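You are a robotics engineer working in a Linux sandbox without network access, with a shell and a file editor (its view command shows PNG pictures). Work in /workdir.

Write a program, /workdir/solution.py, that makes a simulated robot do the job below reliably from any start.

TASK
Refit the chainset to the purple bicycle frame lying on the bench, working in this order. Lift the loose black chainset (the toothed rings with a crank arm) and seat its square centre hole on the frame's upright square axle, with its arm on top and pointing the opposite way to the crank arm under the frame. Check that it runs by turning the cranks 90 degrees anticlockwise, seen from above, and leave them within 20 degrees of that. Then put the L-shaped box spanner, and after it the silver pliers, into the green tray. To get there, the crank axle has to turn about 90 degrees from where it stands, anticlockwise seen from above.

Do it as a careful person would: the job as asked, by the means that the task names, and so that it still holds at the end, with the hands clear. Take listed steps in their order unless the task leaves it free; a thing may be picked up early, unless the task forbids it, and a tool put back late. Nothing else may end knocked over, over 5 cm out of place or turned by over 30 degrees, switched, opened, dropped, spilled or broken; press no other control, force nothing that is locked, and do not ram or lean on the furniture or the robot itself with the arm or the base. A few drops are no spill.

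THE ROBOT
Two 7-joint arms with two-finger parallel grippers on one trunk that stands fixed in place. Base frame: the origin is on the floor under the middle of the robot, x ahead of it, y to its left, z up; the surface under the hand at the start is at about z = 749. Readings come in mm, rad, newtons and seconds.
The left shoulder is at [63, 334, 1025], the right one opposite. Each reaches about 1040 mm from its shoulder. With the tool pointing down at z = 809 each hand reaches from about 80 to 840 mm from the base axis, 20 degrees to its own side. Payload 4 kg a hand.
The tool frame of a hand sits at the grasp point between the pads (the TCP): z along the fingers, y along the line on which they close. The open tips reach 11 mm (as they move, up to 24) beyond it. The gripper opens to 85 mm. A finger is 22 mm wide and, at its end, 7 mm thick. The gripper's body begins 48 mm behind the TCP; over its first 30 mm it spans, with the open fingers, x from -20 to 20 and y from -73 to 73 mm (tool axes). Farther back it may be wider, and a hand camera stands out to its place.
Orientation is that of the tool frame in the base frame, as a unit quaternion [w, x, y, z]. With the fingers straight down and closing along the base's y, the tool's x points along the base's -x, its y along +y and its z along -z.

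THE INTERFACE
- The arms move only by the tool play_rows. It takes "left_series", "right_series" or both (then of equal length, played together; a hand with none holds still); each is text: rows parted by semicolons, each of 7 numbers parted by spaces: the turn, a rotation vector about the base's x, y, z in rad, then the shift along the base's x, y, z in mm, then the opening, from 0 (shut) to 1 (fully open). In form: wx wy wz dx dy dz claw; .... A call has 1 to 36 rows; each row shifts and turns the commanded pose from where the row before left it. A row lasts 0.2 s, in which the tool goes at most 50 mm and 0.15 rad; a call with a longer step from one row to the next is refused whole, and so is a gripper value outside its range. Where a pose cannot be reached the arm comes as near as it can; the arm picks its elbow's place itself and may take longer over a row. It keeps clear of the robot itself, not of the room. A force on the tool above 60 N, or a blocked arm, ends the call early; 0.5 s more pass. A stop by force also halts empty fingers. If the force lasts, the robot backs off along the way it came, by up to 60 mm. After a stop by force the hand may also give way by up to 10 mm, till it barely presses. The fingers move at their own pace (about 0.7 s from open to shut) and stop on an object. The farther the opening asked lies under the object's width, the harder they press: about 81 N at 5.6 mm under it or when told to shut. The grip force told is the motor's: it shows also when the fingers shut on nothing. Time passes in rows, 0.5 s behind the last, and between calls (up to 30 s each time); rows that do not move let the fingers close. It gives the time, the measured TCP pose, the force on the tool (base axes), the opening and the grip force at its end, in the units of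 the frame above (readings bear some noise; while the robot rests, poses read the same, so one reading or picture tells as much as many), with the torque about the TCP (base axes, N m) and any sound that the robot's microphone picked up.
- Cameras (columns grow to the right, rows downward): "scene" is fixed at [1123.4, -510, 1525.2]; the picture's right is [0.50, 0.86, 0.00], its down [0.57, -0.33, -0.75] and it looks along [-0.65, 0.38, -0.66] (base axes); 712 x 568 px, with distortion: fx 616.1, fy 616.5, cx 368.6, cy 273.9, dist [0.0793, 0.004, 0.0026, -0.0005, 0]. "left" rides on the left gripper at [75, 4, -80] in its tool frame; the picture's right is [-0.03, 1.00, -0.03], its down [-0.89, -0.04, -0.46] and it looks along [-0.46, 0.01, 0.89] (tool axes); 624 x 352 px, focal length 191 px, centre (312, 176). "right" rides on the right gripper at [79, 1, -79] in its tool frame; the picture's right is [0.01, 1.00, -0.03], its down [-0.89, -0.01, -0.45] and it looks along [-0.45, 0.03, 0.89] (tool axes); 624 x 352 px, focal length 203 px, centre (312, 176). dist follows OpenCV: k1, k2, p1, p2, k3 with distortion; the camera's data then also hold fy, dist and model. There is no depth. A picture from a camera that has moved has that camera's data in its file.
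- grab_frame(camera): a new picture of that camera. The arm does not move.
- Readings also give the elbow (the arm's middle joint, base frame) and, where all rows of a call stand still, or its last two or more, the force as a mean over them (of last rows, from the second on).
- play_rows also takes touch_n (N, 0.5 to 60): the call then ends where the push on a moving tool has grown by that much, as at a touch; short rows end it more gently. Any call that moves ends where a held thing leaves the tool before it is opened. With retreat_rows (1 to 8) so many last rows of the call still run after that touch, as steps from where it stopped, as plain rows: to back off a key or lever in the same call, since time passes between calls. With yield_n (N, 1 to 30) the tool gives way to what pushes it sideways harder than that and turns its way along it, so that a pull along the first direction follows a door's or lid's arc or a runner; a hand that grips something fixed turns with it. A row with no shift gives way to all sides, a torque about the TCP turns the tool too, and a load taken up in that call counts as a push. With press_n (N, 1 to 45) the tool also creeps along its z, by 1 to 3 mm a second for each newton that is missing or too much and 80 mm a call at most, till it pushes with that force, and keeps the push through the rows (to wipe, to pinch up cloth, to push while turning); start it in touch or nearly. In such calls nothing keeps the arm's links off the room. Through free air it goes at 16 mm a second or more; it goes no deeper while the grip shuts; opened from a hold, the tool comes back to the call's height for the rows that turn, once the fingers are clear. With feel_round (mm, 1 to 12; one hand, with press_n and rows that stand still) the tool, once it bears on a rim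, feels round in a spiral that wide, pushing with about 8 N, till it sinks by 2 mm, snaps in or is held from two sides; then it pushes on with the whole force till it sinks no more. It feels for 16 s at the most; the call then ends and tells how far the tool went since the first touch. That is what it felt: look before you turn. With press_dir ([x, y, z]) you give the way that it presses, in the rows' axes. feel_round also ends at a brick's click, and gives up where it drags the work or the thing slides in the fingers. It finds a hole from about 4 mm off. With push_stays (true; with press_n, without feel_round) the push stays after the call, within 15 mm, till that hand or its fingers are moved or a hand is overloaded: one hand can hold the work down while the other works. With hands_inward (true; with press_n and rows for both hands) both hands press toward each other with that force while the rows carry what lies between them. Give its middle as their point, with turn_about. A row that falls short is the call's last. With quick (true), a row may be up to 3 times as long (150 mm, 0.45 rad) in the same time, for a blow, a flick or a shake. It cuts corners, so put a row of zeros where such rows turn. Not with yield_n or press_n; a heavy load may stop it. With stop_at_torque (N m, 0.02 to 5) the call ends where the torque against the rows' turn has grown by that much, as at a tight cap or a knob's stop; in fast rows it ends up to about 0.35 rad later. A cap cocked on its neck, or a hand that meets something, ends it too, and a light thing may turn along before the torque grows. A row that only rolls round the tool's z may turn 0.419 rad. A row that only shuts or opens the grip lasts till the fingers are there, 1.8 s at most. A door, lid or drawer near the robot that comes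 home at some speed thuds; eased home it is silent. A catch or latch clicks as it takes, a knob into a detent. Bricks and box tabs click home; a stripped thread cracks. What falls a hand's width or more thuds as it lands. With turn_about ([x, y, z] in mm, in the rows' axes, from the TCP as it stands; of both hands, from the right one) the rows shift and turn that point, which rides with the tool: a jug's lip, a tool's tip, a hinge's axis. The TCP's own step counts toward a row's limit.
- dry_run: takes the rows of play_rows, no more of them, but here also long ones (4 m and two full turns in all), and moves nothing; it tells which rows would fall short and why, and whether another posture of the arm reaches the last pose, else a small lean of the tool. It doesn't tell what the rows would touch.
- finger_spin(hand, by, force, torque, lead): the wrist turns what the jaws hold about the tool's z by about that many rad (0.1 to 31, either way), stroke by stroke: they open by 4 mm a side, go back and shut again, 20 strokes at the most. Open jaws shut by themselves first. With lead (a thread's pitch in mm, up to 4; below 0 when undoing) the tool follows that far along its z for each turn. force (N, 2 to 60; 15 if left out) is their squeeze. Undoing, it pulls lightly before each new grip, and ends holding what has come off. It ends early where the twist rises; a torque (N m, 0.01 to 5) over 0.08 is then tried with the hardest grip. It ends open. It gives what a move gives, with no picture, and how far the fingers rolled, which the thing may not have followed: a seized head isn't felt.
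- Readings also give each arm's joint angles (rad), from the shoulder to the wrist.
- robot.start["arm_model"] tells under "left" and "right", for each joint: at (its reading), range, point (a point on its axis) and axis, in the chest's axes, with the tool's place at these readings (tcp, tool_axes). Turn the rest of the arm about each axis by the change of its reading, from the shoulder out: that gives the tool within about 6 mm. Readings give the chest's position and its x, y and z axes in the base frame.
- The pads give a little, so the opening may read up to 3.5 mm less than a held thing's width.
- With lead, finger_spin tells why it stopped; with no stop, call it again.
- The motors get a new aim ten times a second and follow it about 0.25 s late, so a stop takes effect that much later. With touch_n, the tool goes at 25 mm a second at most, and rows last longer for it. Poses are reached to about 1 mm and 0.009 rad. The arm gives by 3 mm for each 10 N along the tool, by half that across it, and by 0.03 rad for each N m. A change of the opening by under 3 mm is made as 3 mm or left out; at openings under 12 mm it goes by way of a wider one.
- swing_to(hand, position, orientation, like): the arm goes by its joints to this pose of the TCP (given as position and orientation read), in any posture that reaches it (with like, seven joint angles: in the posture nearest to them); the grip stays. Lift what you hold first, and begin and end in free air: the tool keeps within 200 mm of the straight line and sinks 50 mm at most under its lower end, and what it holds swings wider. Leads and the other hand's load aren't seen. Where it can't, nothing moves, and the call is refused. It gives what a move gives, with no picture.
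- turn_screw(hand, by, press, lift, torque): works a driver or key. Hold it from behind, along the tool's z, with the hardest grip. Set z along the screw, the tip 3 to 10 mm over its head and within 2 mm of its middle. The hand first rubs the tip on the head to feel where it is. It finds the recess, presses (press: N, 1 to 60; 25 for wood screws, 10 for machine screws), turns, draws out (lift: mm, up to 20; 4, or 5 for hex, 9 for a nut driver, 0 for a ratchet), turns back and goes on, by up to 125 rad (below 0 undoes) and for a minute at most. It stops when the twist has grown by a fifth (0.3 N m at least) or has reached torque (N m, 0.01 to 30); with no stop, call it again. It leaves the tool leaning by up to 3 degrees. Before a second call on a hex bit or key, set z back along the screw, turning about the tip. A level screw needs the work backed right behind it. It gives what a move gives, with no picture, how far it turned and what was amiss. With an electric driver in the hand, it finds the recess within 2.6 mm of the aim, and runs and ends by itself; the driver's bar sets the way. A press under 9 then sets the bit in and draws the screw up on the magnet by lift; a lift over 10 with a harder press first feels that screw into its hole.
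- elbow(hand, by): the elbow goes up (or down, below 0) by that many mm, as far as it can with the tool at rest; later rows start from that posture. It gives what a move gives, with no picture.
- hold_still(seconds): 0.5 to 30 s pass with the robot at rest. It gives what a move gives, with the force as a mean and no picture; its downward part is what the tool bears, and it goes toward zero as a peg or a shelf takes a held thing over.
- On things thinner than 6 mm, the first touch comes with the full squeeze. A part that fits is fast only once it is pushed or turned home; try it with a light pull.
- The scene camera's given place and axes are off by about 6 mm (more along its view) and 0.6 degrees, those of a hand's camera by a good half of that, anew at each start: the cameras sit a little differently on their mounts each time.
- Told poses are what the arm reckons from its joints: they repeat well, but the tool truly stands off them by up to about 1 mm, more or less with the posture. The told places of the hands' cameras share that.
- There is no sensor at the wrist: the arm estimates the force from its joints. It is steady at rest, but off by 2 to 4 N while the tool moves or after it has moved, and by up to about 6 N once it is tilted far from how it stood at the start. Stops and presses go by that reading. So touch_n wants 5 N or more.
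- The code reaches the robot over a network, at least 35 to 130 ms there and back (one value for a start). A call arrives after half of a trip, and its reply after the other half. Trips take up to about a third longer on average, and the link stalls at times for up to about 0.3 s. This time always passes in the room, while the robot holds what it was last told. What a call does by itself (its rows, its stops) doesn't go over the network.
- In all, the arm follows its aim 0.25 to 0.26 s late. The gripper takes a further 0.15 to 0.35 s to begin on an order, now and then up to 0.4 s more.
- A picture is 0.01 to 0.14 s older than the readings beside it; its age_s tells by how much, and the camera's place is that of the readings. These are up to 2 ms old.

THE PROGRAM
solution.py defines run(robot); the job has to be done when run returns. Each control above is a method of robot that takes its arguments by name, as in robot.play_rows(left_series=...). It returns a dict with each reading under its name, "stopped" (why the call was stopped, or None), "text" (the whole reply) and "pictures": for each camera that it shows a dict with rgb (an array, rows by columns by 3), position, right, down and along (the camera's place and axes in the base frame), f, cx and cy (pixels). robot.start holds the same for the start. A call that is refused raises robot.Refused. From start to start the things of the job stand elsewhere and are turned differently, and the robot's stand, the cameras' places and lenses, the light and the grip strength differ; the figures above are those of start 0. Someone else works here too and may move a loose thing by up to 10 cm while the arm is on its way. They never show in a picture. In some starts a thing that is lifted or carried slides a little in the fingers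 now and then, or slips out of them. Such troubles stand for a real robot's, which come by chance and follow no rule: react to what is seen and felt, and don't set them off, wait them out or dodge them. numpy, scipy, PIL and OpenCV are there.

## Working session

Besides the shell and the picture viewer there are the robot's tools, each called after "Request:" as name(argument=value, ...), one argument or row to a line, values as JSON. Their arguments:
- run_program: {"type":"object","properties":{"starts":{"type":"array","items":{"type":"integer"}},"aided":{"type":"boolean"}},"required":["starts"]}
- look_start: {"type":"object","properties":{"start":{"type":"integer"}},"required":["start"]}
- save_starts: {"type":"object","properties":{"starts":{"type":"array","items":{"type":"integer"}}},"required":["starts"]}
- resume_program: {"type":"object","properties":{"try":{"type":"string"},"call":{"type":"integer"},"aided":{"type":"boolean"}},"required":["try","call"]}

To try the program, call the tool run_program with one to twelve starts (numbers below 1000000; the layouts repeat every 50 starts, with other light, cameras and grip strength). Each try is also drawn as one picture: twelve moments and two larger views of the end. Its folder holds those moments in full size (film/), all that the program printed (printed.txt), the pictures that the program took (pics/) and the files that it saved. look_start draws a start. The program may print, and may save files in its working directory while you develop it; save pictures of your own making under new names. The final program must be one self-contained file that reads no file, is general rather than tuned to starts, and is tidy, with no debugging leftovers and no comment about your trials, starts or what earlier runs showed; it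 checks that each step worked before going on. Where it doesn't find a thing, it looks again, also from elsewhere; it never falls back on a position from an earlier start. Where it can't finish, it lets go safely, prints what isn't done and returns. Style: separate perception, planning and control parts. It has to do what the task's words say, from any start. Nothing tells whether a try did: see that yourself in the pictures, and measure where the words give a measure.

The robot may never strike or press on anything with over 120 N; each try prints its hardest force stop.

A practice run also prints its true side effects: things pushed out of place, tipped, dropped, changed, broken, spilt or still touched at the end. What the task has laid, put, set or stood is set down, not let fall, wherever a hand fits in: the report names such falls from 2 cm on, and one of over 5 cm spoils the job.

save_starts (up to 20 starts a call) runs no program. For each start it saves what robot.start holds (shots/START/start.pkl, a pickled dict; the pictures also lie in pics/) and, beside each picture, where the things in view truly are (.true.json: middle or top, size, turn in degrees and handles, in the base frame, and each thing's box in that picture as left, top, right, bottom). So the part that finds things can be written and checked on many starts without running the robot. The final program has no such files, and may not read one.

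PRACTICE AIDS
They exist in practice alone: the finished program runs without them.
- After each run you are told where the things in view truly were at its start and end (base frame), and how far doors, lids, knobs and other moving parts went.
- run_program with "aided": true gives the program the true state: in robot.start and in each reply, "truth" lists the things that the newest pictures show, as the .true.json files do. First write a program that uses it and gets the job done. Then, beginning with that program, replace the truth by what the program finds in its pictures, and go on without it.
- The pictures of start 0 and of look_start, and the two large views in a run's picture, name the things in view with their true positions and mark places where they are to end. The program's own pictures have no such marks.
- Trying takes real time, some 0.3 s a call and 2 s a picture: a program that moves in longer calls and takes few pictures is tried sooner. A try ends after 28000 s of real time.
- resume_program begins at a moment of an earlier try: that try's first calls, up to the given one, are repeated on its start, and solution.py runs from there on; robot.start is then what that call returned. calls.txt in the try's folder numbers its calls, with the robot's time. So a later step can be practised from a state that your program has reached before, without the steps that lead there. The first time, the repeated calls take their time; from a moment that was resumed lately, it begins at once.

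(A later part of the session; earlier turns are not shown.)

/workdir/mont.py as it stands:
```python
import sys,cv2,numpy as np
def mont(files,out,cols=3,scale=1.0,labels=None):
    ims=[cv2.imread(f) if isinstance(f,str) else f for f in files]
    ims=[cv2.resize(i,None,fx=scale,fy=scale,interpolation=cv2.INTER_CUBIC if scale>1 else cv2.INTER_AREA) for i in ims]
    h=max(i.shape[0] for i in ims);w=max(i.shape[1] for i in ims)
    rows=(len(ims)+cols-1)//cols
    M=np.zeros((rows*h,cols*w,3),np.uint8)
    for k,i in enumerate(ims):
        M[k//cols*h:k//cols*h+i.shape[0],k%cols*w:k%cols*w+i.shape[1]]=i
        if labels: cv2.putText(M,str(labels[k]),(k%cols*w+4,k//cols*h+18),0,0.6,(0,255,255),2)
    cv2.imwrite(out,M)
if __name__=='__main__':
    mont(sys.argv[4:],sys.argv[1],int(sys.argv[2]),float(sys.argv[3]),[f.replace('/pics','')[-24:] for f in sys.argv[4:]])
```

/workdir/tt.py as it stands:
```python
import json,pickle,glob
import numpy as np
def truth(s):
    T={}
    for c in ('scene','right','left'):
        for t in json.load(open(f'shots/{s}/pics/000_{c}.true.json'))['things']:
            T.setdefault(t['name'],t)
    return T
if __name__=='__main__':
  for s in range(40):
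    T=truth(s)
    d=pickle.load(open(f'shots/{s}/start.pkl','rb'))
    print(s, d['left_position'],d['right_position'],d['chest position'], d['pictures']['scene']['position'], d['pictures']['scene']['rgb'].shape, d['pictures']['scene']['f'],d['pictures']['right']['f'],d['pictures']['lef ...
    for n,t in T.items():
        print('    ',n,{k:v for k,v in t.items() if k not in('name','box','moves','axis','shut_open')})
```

View /workdir/v/a.png

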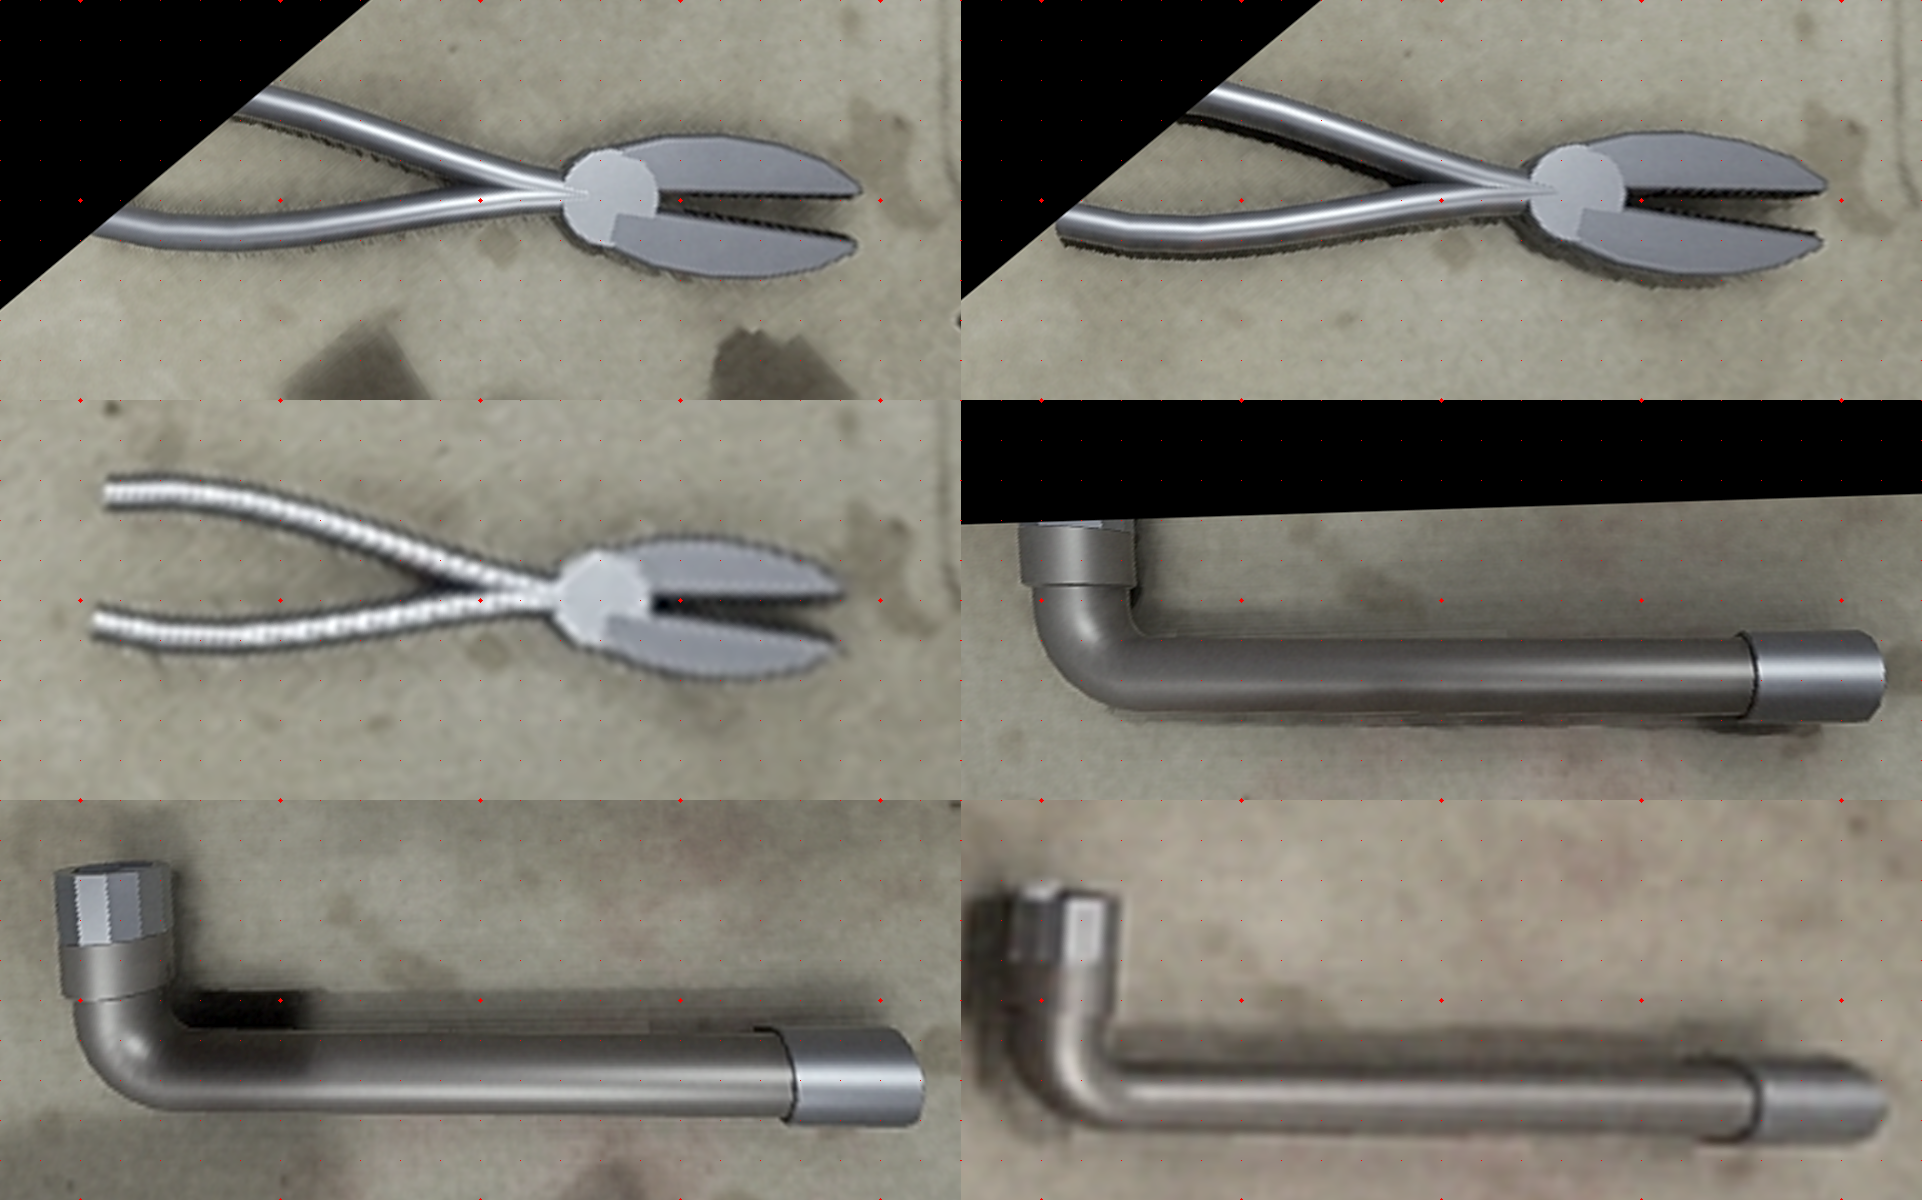

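View /workdir/v/b.png

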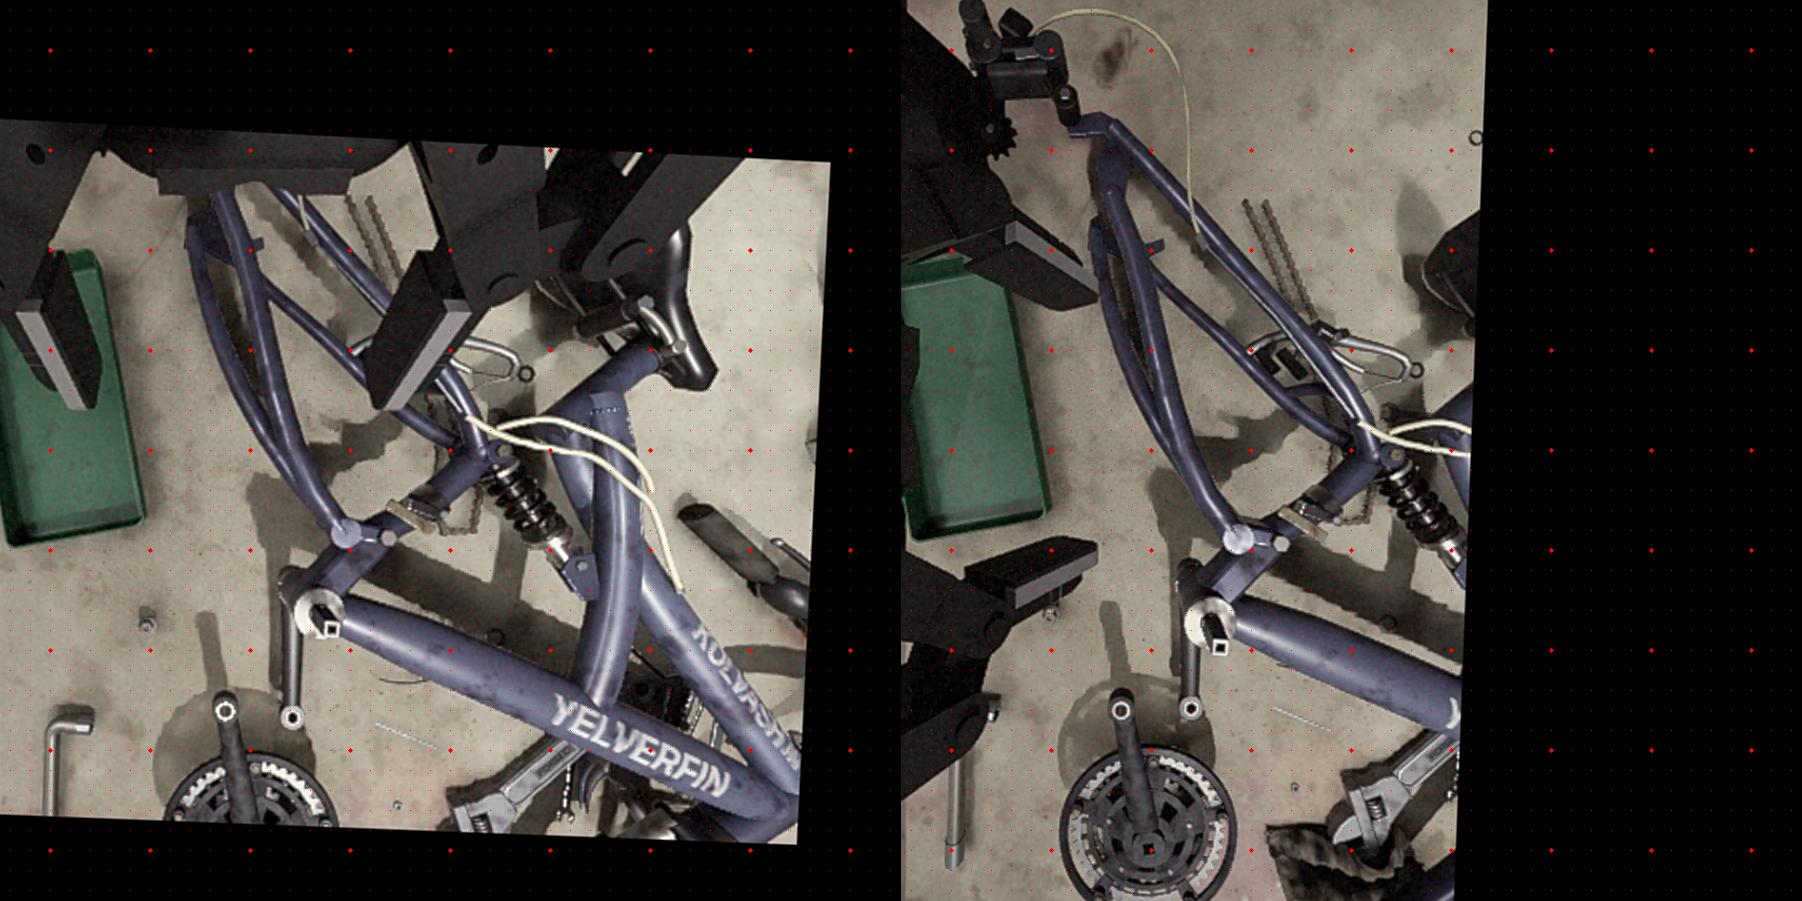

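```bash
mkdir -p /workdir/src && cd /workdir && cat > src/a_geometry.py <<'E'
"""Refit a chainset to a bicycle frame, give the cranks a quarter turn and put two tools away.

The parts of this file: geometry, shapes, perception, planning, control and the job itself.
Lengths are in mm and angles in degrees, in the robot's base frame unless said otherwise.
"""
import itertools
from collections import namedtuple

import cv2
import numpy as np
from scipy.ndimage import map_coordinates
from scipy.spatial.transform import Rotation

# ======================================================================================
# Geometry
# ======================================================================================

UP = np.array([0.0, 0.0, 1.0])


def wrap(angle):
    return (angle + 180.0) % 360.0 - 180.0


def direction(angle):
    return np.array([np.cos(np.radians(angle)), np.sin(np.radians(angle)), 0.0])


def bearing(vector):
    return float(np.degrees(np.arctan2(vector[1], vector[0])))


def rotation(vector):
    """The matrix of a rotation vector given in rad."""
    return Rotation.from_rotvec(vector).as_matrix()


def about_z(angle):
    c, s, _ = direction(angle)
    return np.array([[c, -s, 0.0], [s, c, 0.0], [0.0, 0.0, 1.0]])


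def tool_axes(heading, tilt=0.0):
    """Fingers down with the camera's side toward `heading`, leaning that way by `tilt`."""
    c, s, _ = direction(tilt)
    return about_z(heading) @ np.array([[c, 0.0, s], [0.0, -1.0, 0.0], [s, 0.0, -c]])


class Pose:
    """A place and a set of axes."""

    def __init__(self, position, axes=None):
        self.p = np.array(position, float)
        self.R = np.eye(3) if axes is None else axes

    def __matmul__(self, other):
        return Pose(self.p + self.R @ other.p, self.R @ other.R)

    def inverse(self):
        return Pose(-self.R.T @ self.p, self.R.T)

    def apply(self, points):
        return np.asarray(points, float) @ self.R.T + self.p

    def shifted(self, shift):
        return Pose(self.p + shift, self.R)

    def at_height(self, z):
        return Pose([self.p[0], self.p[1], z], self.R)

    def turn_to(self, other):
        """The rotation vector, in rad, that takes these axes to the other's."""
        return Rotation.from_matrix(other.R @ self.R.T).as_rotvec()

    def is_near(self, other, distance, angle):
        return (np.linalg.norm(other.p - self.p) <= distance
                and np.degrees(np.linalg.norm(self.turn_to(other))) <= angle)

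    @property
    def yaw(self):
        return bearing(self.R[:, 0])

    @property
    def slope(self):
        return float(np.degrees(np.arccos(np.clip(abs(self.R[2, 2]), 0.0, 1.0))))


E
cat > src/b_shapes.py <<'E'
# ======================================================================================
# Shapes: what the things look like from above, each in its own frame
# ======================================================================================

# A stretch of outline: points, and normals that point to the side where `channel` is higher.
# An edge that is not `signed` may have either side brighter, as on polished steel.
Edge = namedtuple("Edge", "points normals channel signed")
Shape = namedtuple("Shape", "parts reach")


def circle(radius, z, angles, centre=(0.0, 0.0)):
    normals = np.array([direction(a) for a in angles])
    return normals * radius + [centre[0], centre[1], z], normals


def line(corners, spacing):
    """Even samples along a polyline of (x, y, z, ...) rows, with normals to its right."""
    corners = np.array(corners, float)
    steps = np.diff(corners[:, :2], axis=0)
    marks = np.r_[0.0, np.cumsum(np.linalg.norm(steps, axis=1))]
    count = max(1, round(marks[-1] / spacing))
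    along = (np.arange(count) + 0.5) * marks[-1] / count
    samples = np.stack([np.interp(along, marks, column) for column in corners.T], axis=1)
    normals = [direction(bearing(steps[k - 1]) - 90.0) for k in np.searchsorted(marks, along)]
    return samples, np.array(normals)


def joined(*outlines):
    return tuple(np.vstack(arrays) for arrays in zip(*outlines))


def tube(spine, spacing):
    """Both sides of a tube whose spine is a list of (x, y, z, radius)."""
    samples, normals = line(spine, spacing)
    return joined(*[(samples[:, :3] + side * normals * samples[:, 3:], side * normals)
                    for side in (1, -1)])


def rectangle(half_x, half_y, z, corner, spacing):
    sides = []
    for angle, out, half in zip((0, 90, 180, 270), (half_x, half_y) * 2, (half_y, half_x) * 2):
        side = line([(out, corner - half, z), (out, half - corner, z)], spacing)
        sides.append([array @ about_z(angle).T for array in side])
    return joined(*sides)


def mirrored(outline):
    return tuple(array * [1, -1, 1] for array in outline)


def darker(outline):
    return Edge(outline[0], outline[1], "light", True)


def richer(outline, channel):
    return Edge(outline[0], -outline[1], channel, True)


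def either(outline):
    return Edge(outline[0], outline[1], "light", False)


def shape(**parts):
    reach = max(np.linalg.norm(edge.points[:, :2], axis=1).max() for edge in parts.values())
    return Shape(parts, reach)


# The frame, from the middle of the axle's top. The x axis points away from the bench's edge.
AXLE_HEIGHT = 190.0
FRAME_TUBES = {
    "down": [(30, -9, -77, 18), (125, -48, -77, 28), (400, -167, -77, 28)],
    "link": [(20, 18, -80, 15), (176, 145, -80, 15)],
    "seat": [(288, -80, -77, 21), (312, 50, -77, 22), (300, 180, -77, 20)],
    "upper_stay": [(30, 68, -60, 11), (-5, 125, -58, 12), (-31, 200, -55, 12), (-83, 385, -55, 10)],
}
FRAME_EXTRAS = [
    [(30, 68, -110, 12), (-25, 170, -140, 12), (-70, 300, -165, 12), (-108, 430, -180, 14)],
    [(176, 145, -62, 12), (-85, 445, -55, 14), (-140, 496, -42, 22), (-208, 532, -50, 28)],
    [(-150, 490, -42, 22), (-200, 495, -45, 26), (-204, 452, -62, 26)],
    [(-7, 337, -39, 6), (-30, 490, -35, 6), (-100, 545, -35, 6), (-172, 528, -37, 14)],
    [(0, 0, -170, 24), (0, 0, -20, 24)],
]
FRAME = shape(**{name: richer(tube(spine, 14), "purple") for name, spine in FRAME_TUBES.items()})

# The axle's square end, and the crank under the frame with x along its arm.
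AXLE = shape(bore=darker(rectangle(4.0, 4.0, 0, 0.8, 0.9)),
             rim=richer(rectangle(5.75, 5.75, 0, 1.2, 1.3), "light"),
             cup=either(circle(22.5, -35.1, range(0, 360, 12))))
LOWER_CRANK = shape(arm=darker(tube([(60, 0, -151, 13), (146, 0, -149, 10.5)], 5)),
                    eye=either(circle(15.0, -145, range(-130, 131, 20), (163, 0))))

# The chainset, from the middle of the hub's top, with x along its arm.
HUB_DEPTH = 33.0
RING_FACE_DEPTH = 9.0
RING_RADIUS = 101.3
CRANK_ARM = [(60, 0, 0, 15), (128, 0, 8, 12.6), (156, 0, 10, 11.5)]
CRANK_LENGTH = 170.0
STUD_ANGLES = (59.2, 131.2, 203.2, 275.2)


def studs(pitch_radius, z, radius):
    return joined(*[circle(radius, z, range(0, 360, 45), pitch_radius * direction(angle))
                    for angle in STUD_ANGLES])


GAP_ANGLES = [a for a in range(20, 335, 4) if min(abs(a - s) for s in STUD_ANGLES) > 6]
CHAINSET_OUTLINE = shape(guard=darker(circle(RING_RADIUS, -11.0, range(16, 345, 4))),
                         gap=richer(circle(92.4, -15.6, GAP_ANGLES), "light"),
                         arm=darker(joined(tube(CRANK_ARM, 4),
                                           circle(15.0, 12, range(-110, 111, 20), (CRANK_LENGTH, 0)))))
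CHAINSET = shape(guard=CHAINSET_OUTLINE.parts["guard"],
                 gap=CHAINSET_OUTLINE.parts["gap"],
                 hole=darker(rectangle(6.13, 6.13, 0, 1.2, 1.0)),
                 rivets=richer(studs(48.1, -11.2, 2.28), "light"),
                 bolts=richer(studs(87.2, -7.15, 3.57), "light"))

# The tray and the tools, from the surface that they lie on, with x along them.
TRAY_HALF = np.array([170.0, 85.0])
TRAY_HEIGHT = 40.0
TRAY_FLOOR = 3.0
TRAY = shape(rim=richer(rectangle(*TRAY_HALF, TRAY_HEIGHT - 2, 12, 7), "green"))

PLIERS_HANDLE = tube([(-126, 16.4, 5, 4.5), (-110, 18.2, 5, 4.5), (-92, 17.9, 5, 4.5),
                      (-72, 13.8, 5, 4.5), (-50, 7.5, 5, 4.5)], 6)
PLIERS_NECK = line([(-13, 5, 5), (-31, 7, 5), (-50, 12, 5)], 5)
PLIERS_JAW = line([(62, 6.5, 8), (58, 9.5, 8), (46.5, 14.3, 8), (31, 17.6, 8), (16, 16.9, 8),
                   (2, 12.2, 8), (-5, 11, 8), (-10, 6.5, 8)], 4)
PLIERS_HEAD = joined(PLIERS_JAW, mirrored(PLIERS_JAW))
PLIERS = shape(left=either(joined(PLIERS_HANDLE, PLIERS_NECK)),
               right=either(mirrored(joined(PLIERS_HANDLE, PLIERS_NECK))),
               head=either(PLIERS_HEAD),
               steel=richer(PLIERS_HEAD, "cool"))

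SPANNER_OUTLINES = {
    "shaft": tube([(-62, 0, 12, 9.5), (82, 0, 12, 9.3)], 7),
    "socket": joined(tube([(88, 0, 12, 11.5), (116, 0, 12, 11.5)], 6),
                     line([(118, -9, 12), (118, 9, 12)], 4)),
    "leg": joined(tube([(-83, 20, 14, 13), (-84, 49, 14, 14)], 4),
                  line([(-74, 51, 14), (-94, 51, 14)], 4),
                  circle(27.5, 12, range(190, 270, 12), (-66, 18))),
}
SPANNER = shape(**{name: either(o) for name, o in SPANNER_OUTLINES.items()})
SPANNER_FLIPPED = shape(**{name: either(mirrored(o)) for name, o in SPANNER_OUTLINES.items()})


def fingertip_reach(opening):
    """How far the fingertips stand beyond the TCP; they swing forward as they close."""
    return np.sqrt(57.15 ** 2 - (opening / 2 - 5.3) ** 2) - 33.15


def gripper_blocks(opening):
    """Convex blocks, as corner points in the tool frame, that cover the gripper."""
    half, tip = opening / 2, fingertip_reach(opening)
    sections = [[(14, half - 2, half + 12, tip + 2), (14, half - 2, half + 14, tip - 42)],
                [(16, half - 2, half + 20, tip - 40), (21, half - 6, half + 32, tip - 66)],
                [(21, half - 6, half + 32, tip - 64), (21, 0, 70, -100)],
                [(34, 0, 40, -62), (38, 0, 42, -90)]]
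    return [np.array([(sx * x, side * y, z) for x, inner, outer, z in block
                      for sx in (1, -1) for y in (inner, outer)])
            for block in sections for side in (1, -1)]


E
cat > src/c_perception.py <<'E'
# ======================================================================================
# Perception
# ======================================================================================

Sighting = namedtuple("Sighting", "pose score shape")
SLIDE = (0, 1, 5)
SLIDE_AND_RISE = (0, 1, 2, 5)
ALL_WAYS = (0, 1, 2, 3, 4, 5)


def ramp(values, low, high):
    return np.clip((values - low) / (high - low), 0.0, 1.0)


def colour_channels(rgb):
    """Brightness and hues, scaled so that a clear edge is a step of about 1 or more."""
    rgb = np.asarray(rgb, np.float32)
    red, green, blue = cv2.split(cv2.GaussianBlur(rgb, (0, 0), 0.8))
    total = red + green + blue + 30.0
    return {"light": np.sqrt(cv2.GaussianBlur(rgb.mean(axis=2), (0, 0), 0.6) + 4.0),
            "purple": 3.0 * ramp((blue - green) / total, 0.02, 0.09),
            "green": 3.0 * ramp((green - red) / total, 0.04, 0.11),
            "cool": 20.0 * (blue - (red + green) / 2) / total}


class View:
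    """One picture with its camera's geometry and a mask of what is not hidden in it."""

    def __init__(self, picture, correction=(0.0, 0.0, 0.0)):
        self.origin = np.array(picture["position"], float) + correction
        self.axes = np.array([picture["right"], picture["down"], picture["along"]], float)
        self.focal = np.array([picture["f"], picture.get("fy", picture["f"])], float)
        self.centre = np.array([picture["cx"], picture["cy"]], float)
        self.distortion = picture.get("dist")
        self.channels = colour_channels(picture["rgb"])
        self.clear = np.zeros(self.channels["light"].shape, np.uint8)
        self.clear[2:-2, 2:-2] = 1

    def project(self, points):
        local = (np.asarray(points, float) - self.origin) @ self.axes.T
        flat = local[..., :2] / np.maximum(local[..., 2:], 1.0)
        if self.distortion is not None:
            k1, k2, p1, p2 = self.distortion[:4]
            x, y = flat[..., :1], flat[..., 1:]
            r2 = x * x + y * y
            flat = flat * (1 + k1 * r2 + k2 * r2 ** 2 + 2 * (p1 * y + p2 * x)) + r2 * [p2, p1]
        return np.clip(flat * self.focal + self.centre, -1e4, 1e4)

    def hide(self, blocks):
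        """Mask out what lies behind these convex blocks."""
        for corners in blocks:
            corners = corners[(corners - self.origin) @ self.axes[2] > 5.0]
            if len(corners) > 2:
                hull = cv2.convexHull(np.round(self.project(corners)).astype(np.int32))
                cv2.fillConvexPoly(self.clear, hull, 0)

    def sample(self, channel, pixels, order=1):
        return map_coordinates(self.channels[channel], [pixels[..., 1], pixels[..., 0]],
                               order=order, mode="nearest")

    def shows(self, pixels):
        return map_coordinates(self.clear, [pixels[..., 1], pixels[..., 0]], order=0) > 0

    def trace(self, edge, pose):
        """Where an edge falls in the picture, and its unit normals there."""
        points, normals = pose.apply(edge.points), edge.normals @ pose.R.T
        pixels = self.project(points)
        along = self.project(points + np.cross(pose.R[:, 2], normals)) - pixels
        across = along[:, ::-1] * [1, -1] / (np.linalg.norm(along, axis=1, keepdims=True) + 1e-9)
        outward = ((self.project(points + normals) - pixels) * across).sum(axis=1, keepdims=True)
        return pixels, np.where(outward < 0, -across, across)


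def edge_directions(gradient, signed, softness):
    """Gradients (complex) cut to about unit length; unsigned ones have their angle doubled."""
    size = np.abs(gradient) + 1e-9
    return (gradient / size) ** (1 if signed else 2) * size / np.hypot(size, softness)


def edge_field(views, grid, channel, signed):
    """Edge directions on a flat grid of points, averaged over the views that show them."""
    total, count = 0.0, 0.0
    for view in views:
        pixels = view.project(grid)
        plan = cv2.GaussianBlur(view.sample(channel, pixels), (0, 0), 0.8)
        shown = cv2.erode(view.shows(pixels).astype(np.uint8), np.ones((3, 3), np.uint8))
        along_x, along_y = np.gradient(plan)
        total = total + shown * edge_directions(along_x + 1j * along_y, signed, 0.15)
        count = count + shown
    return (total / np.maximum(count, 1.0)).astype(np.complex64)


def scan(views, model, plane, half_size, step, yaws, count=1):
    """The poses in a patch of a plane at which the model's outline fits the views best."""
    margin = int(model.reach / step) + 2
    cells = [2 * int(half / step) + 1 for half in half_size]
    xs, ys = [(np.arange(n + 2 * margin) - n // 2 - margin) * step for n in cells]
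    grid = np.stack(np.meshgrid(xs, ys, [0.0], indexing="ij"), axis=-1)[:, :, 0]
    fields, responses = {}, {}

    def response(edge, z, angle):
        layer = (edge.channel, edge.signed, 4 * step * round(z / (4 * step)))
        sector = round(angle * (1 if edge.signed else 2) / 22.5) % 16
        if layer not in fields:
            fields[layer] = edge_field(views, plane.apply(grid + layer[2] * UP), *layer[:2])
        if (layer, sector) not in responses:
            c, s, _ = 100 * direction(22.5 * sector)
            responses[layer, sector] = (c * fields[layer].real + s * fields[layer].imag).astype(np.int8)
        return responses[layer, sector]

    best, best_yaw = np.full(cells, -np.inf), np.zeros(cells)
    for yaw in yaws:
        score = np.zeros(cells, np.int16)
        for edge in model.parts.values():
            offsets = np.round(edge.points @ about_z(yaw).T / step).astype(int) + margin
            angles = np.degrees(np.arctan2(edge.normals[:, 1], edge.normals[:, 0])) + yaw
            for (i, j, _), z, angle in zip(offsets.tolist(), edge.points[:, 2].tolist(), angles.tolist()):
                score += response(edge, z, angle)[i:i + cells[0], j:j + cells[1]]
        best_yaw[score > best] = yaw
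        best = np.maximum(best, score)

    poses = []
    for _ in range(count):
        i, j = np.unravel_index(best.argmax(), best.shape)
        poses.append(plane @ Pose([xs[i + margin], ys[j + margin], 0.0], about_z(best_yaw[i, j])))
        best[max(i - 15, 0):i + 16, max(j - 15, 0):j + 16] = -np.inf
    return poses


def edge_offsets(view, edge, pixels, normals, reach):
    """For each outline point: how many pixels away the picture's edge lies, and its weight."""
    steps = np.arange(-reach - 0.5, reach + 0.6, 0.25)
    profile = view.sample(edge.channel, pixels[:, None] + normals[:, None] * steps[:, None], order=2)
    slope, steps = profile[:, 4:] - profile[:, :-4], steps[2:-2]
    slope = slope if edge.signed else np.abs(slope)
    peak = (slope * (1 - 0.4 * (steps / (reach + 1)) ** 2)).argmax(axis=1)
    near = np.abs(np.arange(len(steps)) - peak[:, None]) <= 3
    peak = np.where(near, slope, -np.inf).argmax(axis=1)
    inside = (peak > 0) & (peak < len(steps) - 1)
    peak = np.clip(peak, 1, len(steps) - 2)
    before, top, after = (slope[np.arange(len(peak)), peak + k] for k in (-1, 0, 1))
    fine = np.clip(0.5 * (before - after) / np.minimum(before - 2 * top + after, -1e-6), -1, 1)
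    offsets = steps[peak] + 0.25 * fine
    shown = view.shows(pixels) & view.shows(pixels + normals * offsets[:, None])
    return offsets, ramp(top, 0.08, 0.4) * inside * shown


def refine(views, model, pose, freedoms, reaches):
    """Move the pose until the outline lies on the edges, looking ever fewer pixels aside."""
    freedoms = list(freedoms)
    units = np.array([1.0, 1.0, 1.0] + [1.0 / model.reach] * 3)
    for reach in reaches:
        slopes, offsets, weights = [], [], []
        for view, edge in itertools.product(views, model.parts.values()):
            pixels, normals = view.trace(edge, pose)
            offset, weight = edge_offsets(view, edge, pixels, normals, reach)
            points = pose.apply(edge.points)
            moved = [view.project(points + twist[:3] + np.cross(twist[3:], points - pose.p))
                     for twist in np.diag(units)[freedoms]]
            slopes.append(((np.array(moved) - pixels) * normals).sum(axis=2).T)
            offsets.append(offset)
            weights.append(weight)
        slopes, offsets, weights = np.vstack(slopes), np.hstack(offsets), np.hstack(weights)
        change = np.zeros(len(freedoms))
        for tolerance in reach * np.array([0.6, 0.4, 0.25, 0.18, 0.18]):
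            trust = weights / (1 + ((offsets - slopes @ change) / tolerance) ** 2)
            normal = slopes.T @ (slopes * trust[:, None]) + 0.02 * np.eye(len(freedoms))
            change = np.linalg.solve(normal, slopes.T @ (trust * offsets))
        twist = np.zeros(6)
        twist[freedoms] = change * units[freedoms]
        pose = Pose(pose.p + twist[:3], rotation(twist[3:]) @ pose.R)
    return pose


def part_scores(views, model, pose):
    """For each part of the model, how well the views bear it out: 0 not at all, 1 fully."""
    scores = {}
    for name, edge in model.parts.items():
        total, shown_count = 0.0, 0.0
        for view in views:
            pixels, normals = view.trace(edge, pose)
            spots = pixels + normals * np.array([-0.6, 0.0, 0.6])[:, None, None]
            across, along = [view.sample(edge.channel, spots + way) - view.sample(edge.channel, spots - way)
                             for way in (normals, normals[:, ::-1] * [1, -1])]
            match = edge_directions(across + 1j * along, edge.signed, 0.3).real.max(axis=0)
            shown = view.shows(pixels)
            total += match[shown].sum()
            shown_count += shown.sum()
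        scores[name] = total / max(shown_count, 0.45 * len(edge.points))
    return scores


def judge(views, model, pose):
    """A sighting scores well only if every part of the model is borne out."""
    scores = list(part_scores(views, model, pose).values())
    return Sighting(pose, 0.6 * np.mean(scores) + 0.4 * min(scores), model)


def best_of(sightings):
    return max(sightings, key=lambda sighting: sighting.score)


def locate(views, model, plane, half_size, step, yaws, freedoms, count=3):
    poses = scan(views, model, plane, half_size, step, yaws, count)
    return best_of(judge(views, model, refine(views, model, pose, freedoms, (4, 3, 2, 2)))
                   for pose in poses)


E
cat > off.py <<'E'
import sys,time,pickle,glob
src=''.join(open(f).read() for f in sorted(glob.glob('/workdir/src/[a-f]_*.py')))
exec(src)
from tt import truth
from mont import mont
np.set_printoptions(precision=1,suppress=True,linewidth=180)
def qR(q): return Rotation.from_quat([q[1],q[2],q[3],q[0]]).as_matrix()
def mkview(p,read,cam):
    v=View(p);v.rgb=p['rgb']
    if cam!='scene':
        T=Pose(read[cam+'_position'],qR(read[cam+'_orientation']))
        v.hide([T.apply(b) for b in gripper_blocks(read[cam+'_opening'])])
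    return v
def startviews(s):
    d=pickle.load(open(f'shots/{s}/start.pkl','rb'))
    return {c:mkview(p,d,c) for c,p in d['pictures'].items()}
def draw(v,items,sc=1.5,gamma=.75):
    im=(255*(v.rgb[...,::-1]/255.)**gamma).astype(np.uint8);im[v.clear==0,2]=90
    im=cv2.resize(im,None,fx=sc,fy=sc,interpolation=cv2.INTER_CUBIC)
    for m,pose in items:
        for e in m.parts.values():
            for u in v.project(pose.apply(e.points)): cv2.circle(im,tuple(np.round((u+.5)*sc-.5).astype(int).tolist()),1 if sc>1.2 else 0,(0,255,255),-1)
    return im
E
cat > t1.py <<'E'
from off import *
for s in range(int(sys.argv[1]),int(sys.argv[2])):
    V=startviews(s);T=truth(s);b=T['tool tray']['foot_top_z'][0];t0=time.time()
    out=[]
    p=locate([V['right']],PLIERS,Pose([500,-330,b]),(280,400),2,range(0,360,4),SLIDE,4)
    t=T['pliers'];tp=np.array(t['centre'])+31*direction(t['yaw']+90)
    out.append(('pl',p.pose.p[:2]-tp[:2],round(wrap(p.pose.yaw-t['yaw']-85)),round(p.score,2)))
    p=locate([V['right']],SPANNER,Pose([500,-330,b]),(280,400),2,range(0,360,4),SLIDE,4)
    t=T['box spanner'];tp=Pose(t['centre'],about_z(t['yaw'])).apply([-9,-19,0])
    out.append(('sp',p.pose.p[:2]-tp[:2],round(wrap(p.pose.yaw-t['yaw'])),round(p.score,2)))
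    p=locate([V['right']],SPANNER_FLIPPED,Pose([500,-330,b]),(280,400),2,range(0,360,4),SLIDE,4)
    out.append(('flip',round(p.score,2)))
    p=locate([V['left']],TRAY,Pose([500,280,b]),(250,380),3,range(0,180,3),SLIDE,1)
    t=T['tool tray']
    out.append(('tray',p.pose.p[:2]-t['centre'][:2],round(wrap(2*(p.pose.yaw-t['yaw']))/2),round(p.score,2)))
    p=locate([V['scene']],FRAME,Pose([690,100,749+190]),(150,250),4,range(-30,31,2),SLIDE,1)
    t=T['crank axle']
    out.append(('fr',p.pose.p[:2]-t['pivot'][:2],round(p.pose.yaw-(bearing(np.array(t['handles'][0])-t['pivot'])+90-t['now'])),round(p.score,2)))
    print(s,' | '.join(' '.join(map(str,o)) for o in out),round(time.time()-t0,1),flush=True)
E
(python3 t1.py 0 20 > v/o1.txt & python3 t1.py 20 40 > v/o2.txt; wait; cat v/o1.txt v/o2.txt)
```

```text
0 pl [ 0.7 -3.2] -1 0.91 | sp [1.1 0.3] -6 0.76 | flip 0.48 | tray [ 4.8 -6.2] 0 0.99 | fr [-10.4  27. ] -1 0.22 1.2
1 pl [ 0.5 -3.5] -1 0.88 | sp [-0.7 -2.7] -4 0.78 | flip 0.66 | tray [-4.7 -0.4] 0 0.99 | fr [ 1.6 13.7] -1 0.31 1.2
2 pl [1.1 0.2] 1 0.88 | sp [7.8 2.9] 0 0.82 | flip 0.5 | tray [ 1.6 10.7] -1 0.83 | fr [-10.8  -0.6] 1 0.31 1.2
3 pl [ 2.9 -2.9] -3 0.89 | sp [-5.8  0.8] -6 0.68 | flip 0.62 | tray [-8.   3.9] 1 0.89 | fr [ 0.5 -1. ] 1 0.17 1.3
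4 pl [-3.3  6.7] 0 0.85 | sp [ 1.9 10.6] 0 0.72 | flip 0.48 | tray [-6.8 -4.2] 0 0.9 | fr [-3.5  2.8] 1 0.41 1.2
5 pl [-3.1 -3.2] -2 0.83 | sp [ 4.8 -6.3] 1 0.8 | flip 0.56 | tray [-6.5  1.9] 0 0.83 | fr [-12.1  -7.6] -1 0.3 1.3
6 pl [-7.2  1.5] 2 0.89 | sp [-8.3  2.1] -2 0.88 | flip 0.58 | tray [-3.4 -0.1] 0 0.89 | fr [-31.1   6.8] -1 0.12 1.3
7 pl [ 0.7 -9. ] 0 0.82 | sp [ 8.2 -2.6] 0 0.6 | flip 0.6 | tray [-8.3 -5.2] 0 0.71 | fr [-25.7  16.3] -1 0.28 1.3
8 pl [-3.9  3.3] -1 0.88 | sp [4.1 1.5] 1 0.78 | flip 0.63 | tray [-0.3 -1.2] 0 0.98 | fr [ 2.7 -4.5] -2 0.43 1.4
9 pl [-3.8 -1.2] 2 0.88 | sp [  94.2 -334.9] -125 0.49 | flip 0.53 | tray [-2.2 -5.4] 0 0.98 | fr [-4.5  2.1] 0 0.26 1.3
10 pl [0.9 2.9] -2 0.9 | sp [ 9.4 -0.1] 0 0.62 | flip 0.56 | tray [-4.1  0.3] 0 0.7 | fr [-18.2   6.4] -1 0.27 1.3
11 pl [-2.4 -2.4] 2 0.89 | sp [-0.1  0. ] -5 0.73 | flip 0.64 | tray [-4.   3.8] 0 0.96 | fr [-16.2  10.5] 0 0.3 1.3
12 pl [-1.6 -2.6] -2 0.84 | sp [ 2.5 -7.9] 4 0.72 | flip 0.51 | tray [-6.  -7.4] 0 0.75 | fr [-15.8  -1.4] 1 0.32 1.3
13 pl [-9.7 -1.1] -2 0.85 | sp [-5.2 -4.1] 1 0.67 | flip 0.48 | tray [ 0.6 -1.3] 0 0.95 | fr [-0.3 -7.3] 1 0.51 1.3
14 pl [-3.   4.5] -2 0.89 | sp [-0.7 -2.9] 0 0.67 | flip 0.62 | tray [-2.4  3.6] 0 0.98 | fr [-9.6 25.8] 0 0.27 1.3
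15 pl [-3.7  0.6] 0 0.84 | sp [-3.   6.6] -1 0.73 | flip 0.64 | tray [-4.4 -2.5] 0 0.98 | fr [ 0.8 -1.5] -2 0.28 1.3
16 pl [-3.2  1.4] 1 0.81 | sp [-6.6 -4.8] -3 0.74 | flip 0.61 | tray [-1.9 -8.9] 1 0.91 | fr [-2.3 11.2] -1 0.33 1.4
17 pl [3.1 2.5] -1 0.83 | sp [5.5 2.9] 1 0.83 | flip 0.64 | tray [-8.7 -2.1] 1 0.93 | fr [-7.6 14. ] 0 0.34 1.3
18 pl [-4.4  1.5] -2 0.81 | sp [-1.  -1.6] 0 0.7 | flip 0.58 | tray [-0.6  4.2] 0 0.98 | fr [-0.6 10.7] -1 0.23 1.4
19 pl [-5.5 -2.3] -1 0.87 | sp [ 3.5 -1.1] -2 0.83 | flip 0.51 | tray [-1.1 -6.8] 1 0.68 | fr [ -3.6 -22.8] 0 0.25 1.4
20 pl [-0.9 -1.1] 2 0.82 | sp [ 6.9 -8.7] 5 0.68 | flip 0.55 | tray [5.1 1.5] 1 0.74 | fr [ 3.5 -4.2] 0 0.28 1.2
21 pl [-1.8  7.3] 2 0.9 | sp [-4.7 -1.9] -2 0.75 | flip 0.61 | tray [-6.2 -1.1] 0 0.9 | fr [-18.2   0.8] 1 0.39 1.2
22 pl [-3.4 -4.8] -1 0.86 | sp [ 0.8 -7.9] 2 0.64 | flip 0.54 | tray [-2.5 -0.6] 0 0.98 | fr [ -0.5 -13.7] -2 0.51 1.2
23 pl [1.9 2.2] -3 0.87 | sp [329.2  79. ] 174 0.63 | flip 0.67 | tray [-1.6  0.6] 0 0.88 | fr [ 5.1 -4.2] -1 0.24 1.2
24 pl [-4.2  1. ] -2 0.86 | sp [ 1.5 -3.5] 0 0.66 | flip 0.5 | tray [-2.4 -5.6] 0 0.69 | fr [-13.8  -1.8] 0 0.32 1.3
25 pl [-7.6 -3.1] -1 0.83 | sp [-6.6 -4.2] 0 0.78 | flip 0.49 | tray [ 1.2 -7.8] 0 0.98 | fr [ 3.8 -2.9] 0 0.53 1.3
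26 pl [ 4.4 -2.8] -2 0.9 | sp [6.3 1.5] 2 0.7 | flip 0.46 | tray [-2.9 -3.9] 0 0.7 | fr [-11.2  23.8] 0 0.38 1.3
27 pl [-2.5  4.3] -3 0.88 | sp [ 6.8 -1.3] 4 0.69 | flip 0.51 | tray [-0.3 -9.4] 0 0.95 | fr [ -6.7 -17.5] 0 0.36 1.3
28 pl [-10.4  -0.6] -1 0.93 | sp [151.7 304.2] 92 0.63 | flip 0.51 | tray [-7.3  3.2] 0 0.86 | fr [ -6.3 -18.2] -1 0.44 1.4
29 pl [5.3 2.9] -1 0.88 | sp [ 320.7 -444.8] 2 0.64 | flip 0.58 | tray [ 0.9 -3. ] 0 0.99 | fr [-10.8 -13.7] 1 0.25 1.4
30 pl [-4.  -1.6] 2 0.87 | sp [ 2.  -9.4] 0 0.68 | flip 0.63 | tray [-6.6 -3.5] 0 0.9 | fr [ 6.8 10.7] -1 0.24 1.4
31 pl [1. 4.] -2 0.87 | sp [ 9.7 -2.9] 4 0.68 | flip 0.5 | tray [-2.4 -1.9] -1 0.98 | fr [-26.7  19.5] -2 0.31 1.3
32 pl [1.7 1.6] 0 0.81 | sp [5.1 5.2] 0 0.73 | flip 0.53 | tray [-7.8 -4.8] 0 0.61 | fr [-6.2 -7.3] -1 0.31 1.3
33 pl [-7.4  0.3] -3 0.82 | sp [-12.7   0.7] -1 0.69 | flip 0.54 | tray [-3.7 -9.2] 0 0.89 | fr [ 7.1 14.5] -1 0.26 1.4
34 pl [-3.4 -0.3] 1 0.88 | sp [3.7 3.6] 5 0.74 | flip 0.67 | tray [-3.2 -2.2] 0 0.82 | fr [ -1.9 -13.2] 1 0.25 1.3
35 pl [-1.5 -8.4] 1 0.9 | sp [ 2.2 -6.7] -1 0.7 | flip 0.52 | tray [-3.4 -1.8] 0 0.96 | fr [ -2.9 -15.2] 0 0.14 1.4
36 pl [-3.6  0.6] -2 0.73 | sp [-0.8 -0.9] 1 0.87 | flip 0.52 | tray [ -2.7 -16.4] 0 0.95 | fr [-14.4  -1.4] -1 0.22 1.3
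37 pl [1.5 0.5] -2 0.9 | sp [ 5.9 -2.3] 1 0.77 | flip 0.52 | tray [-3.6 -6.2] 0 0.66 | fr [-7.4  2.6] -2 0.28 1.3
38 pl [-3.5 -1.8] -1 0.87 | sp [  3.3 -10.3] 4 0.71 | flip 0.61 | tray [ 0.8 -3.3] 0 0.99 | fr [-3.8 -7.1] 1 0.29 1.3
39 pl [-4.1 -3.1] -2 0.9 | sp [ 5.4 -9.4] 4 0.68 | flip 0.55 | tray [  3.6 -10.9] -1 0.91 | fr [ -4.5 -14.1] 0 0.5 1.3
```

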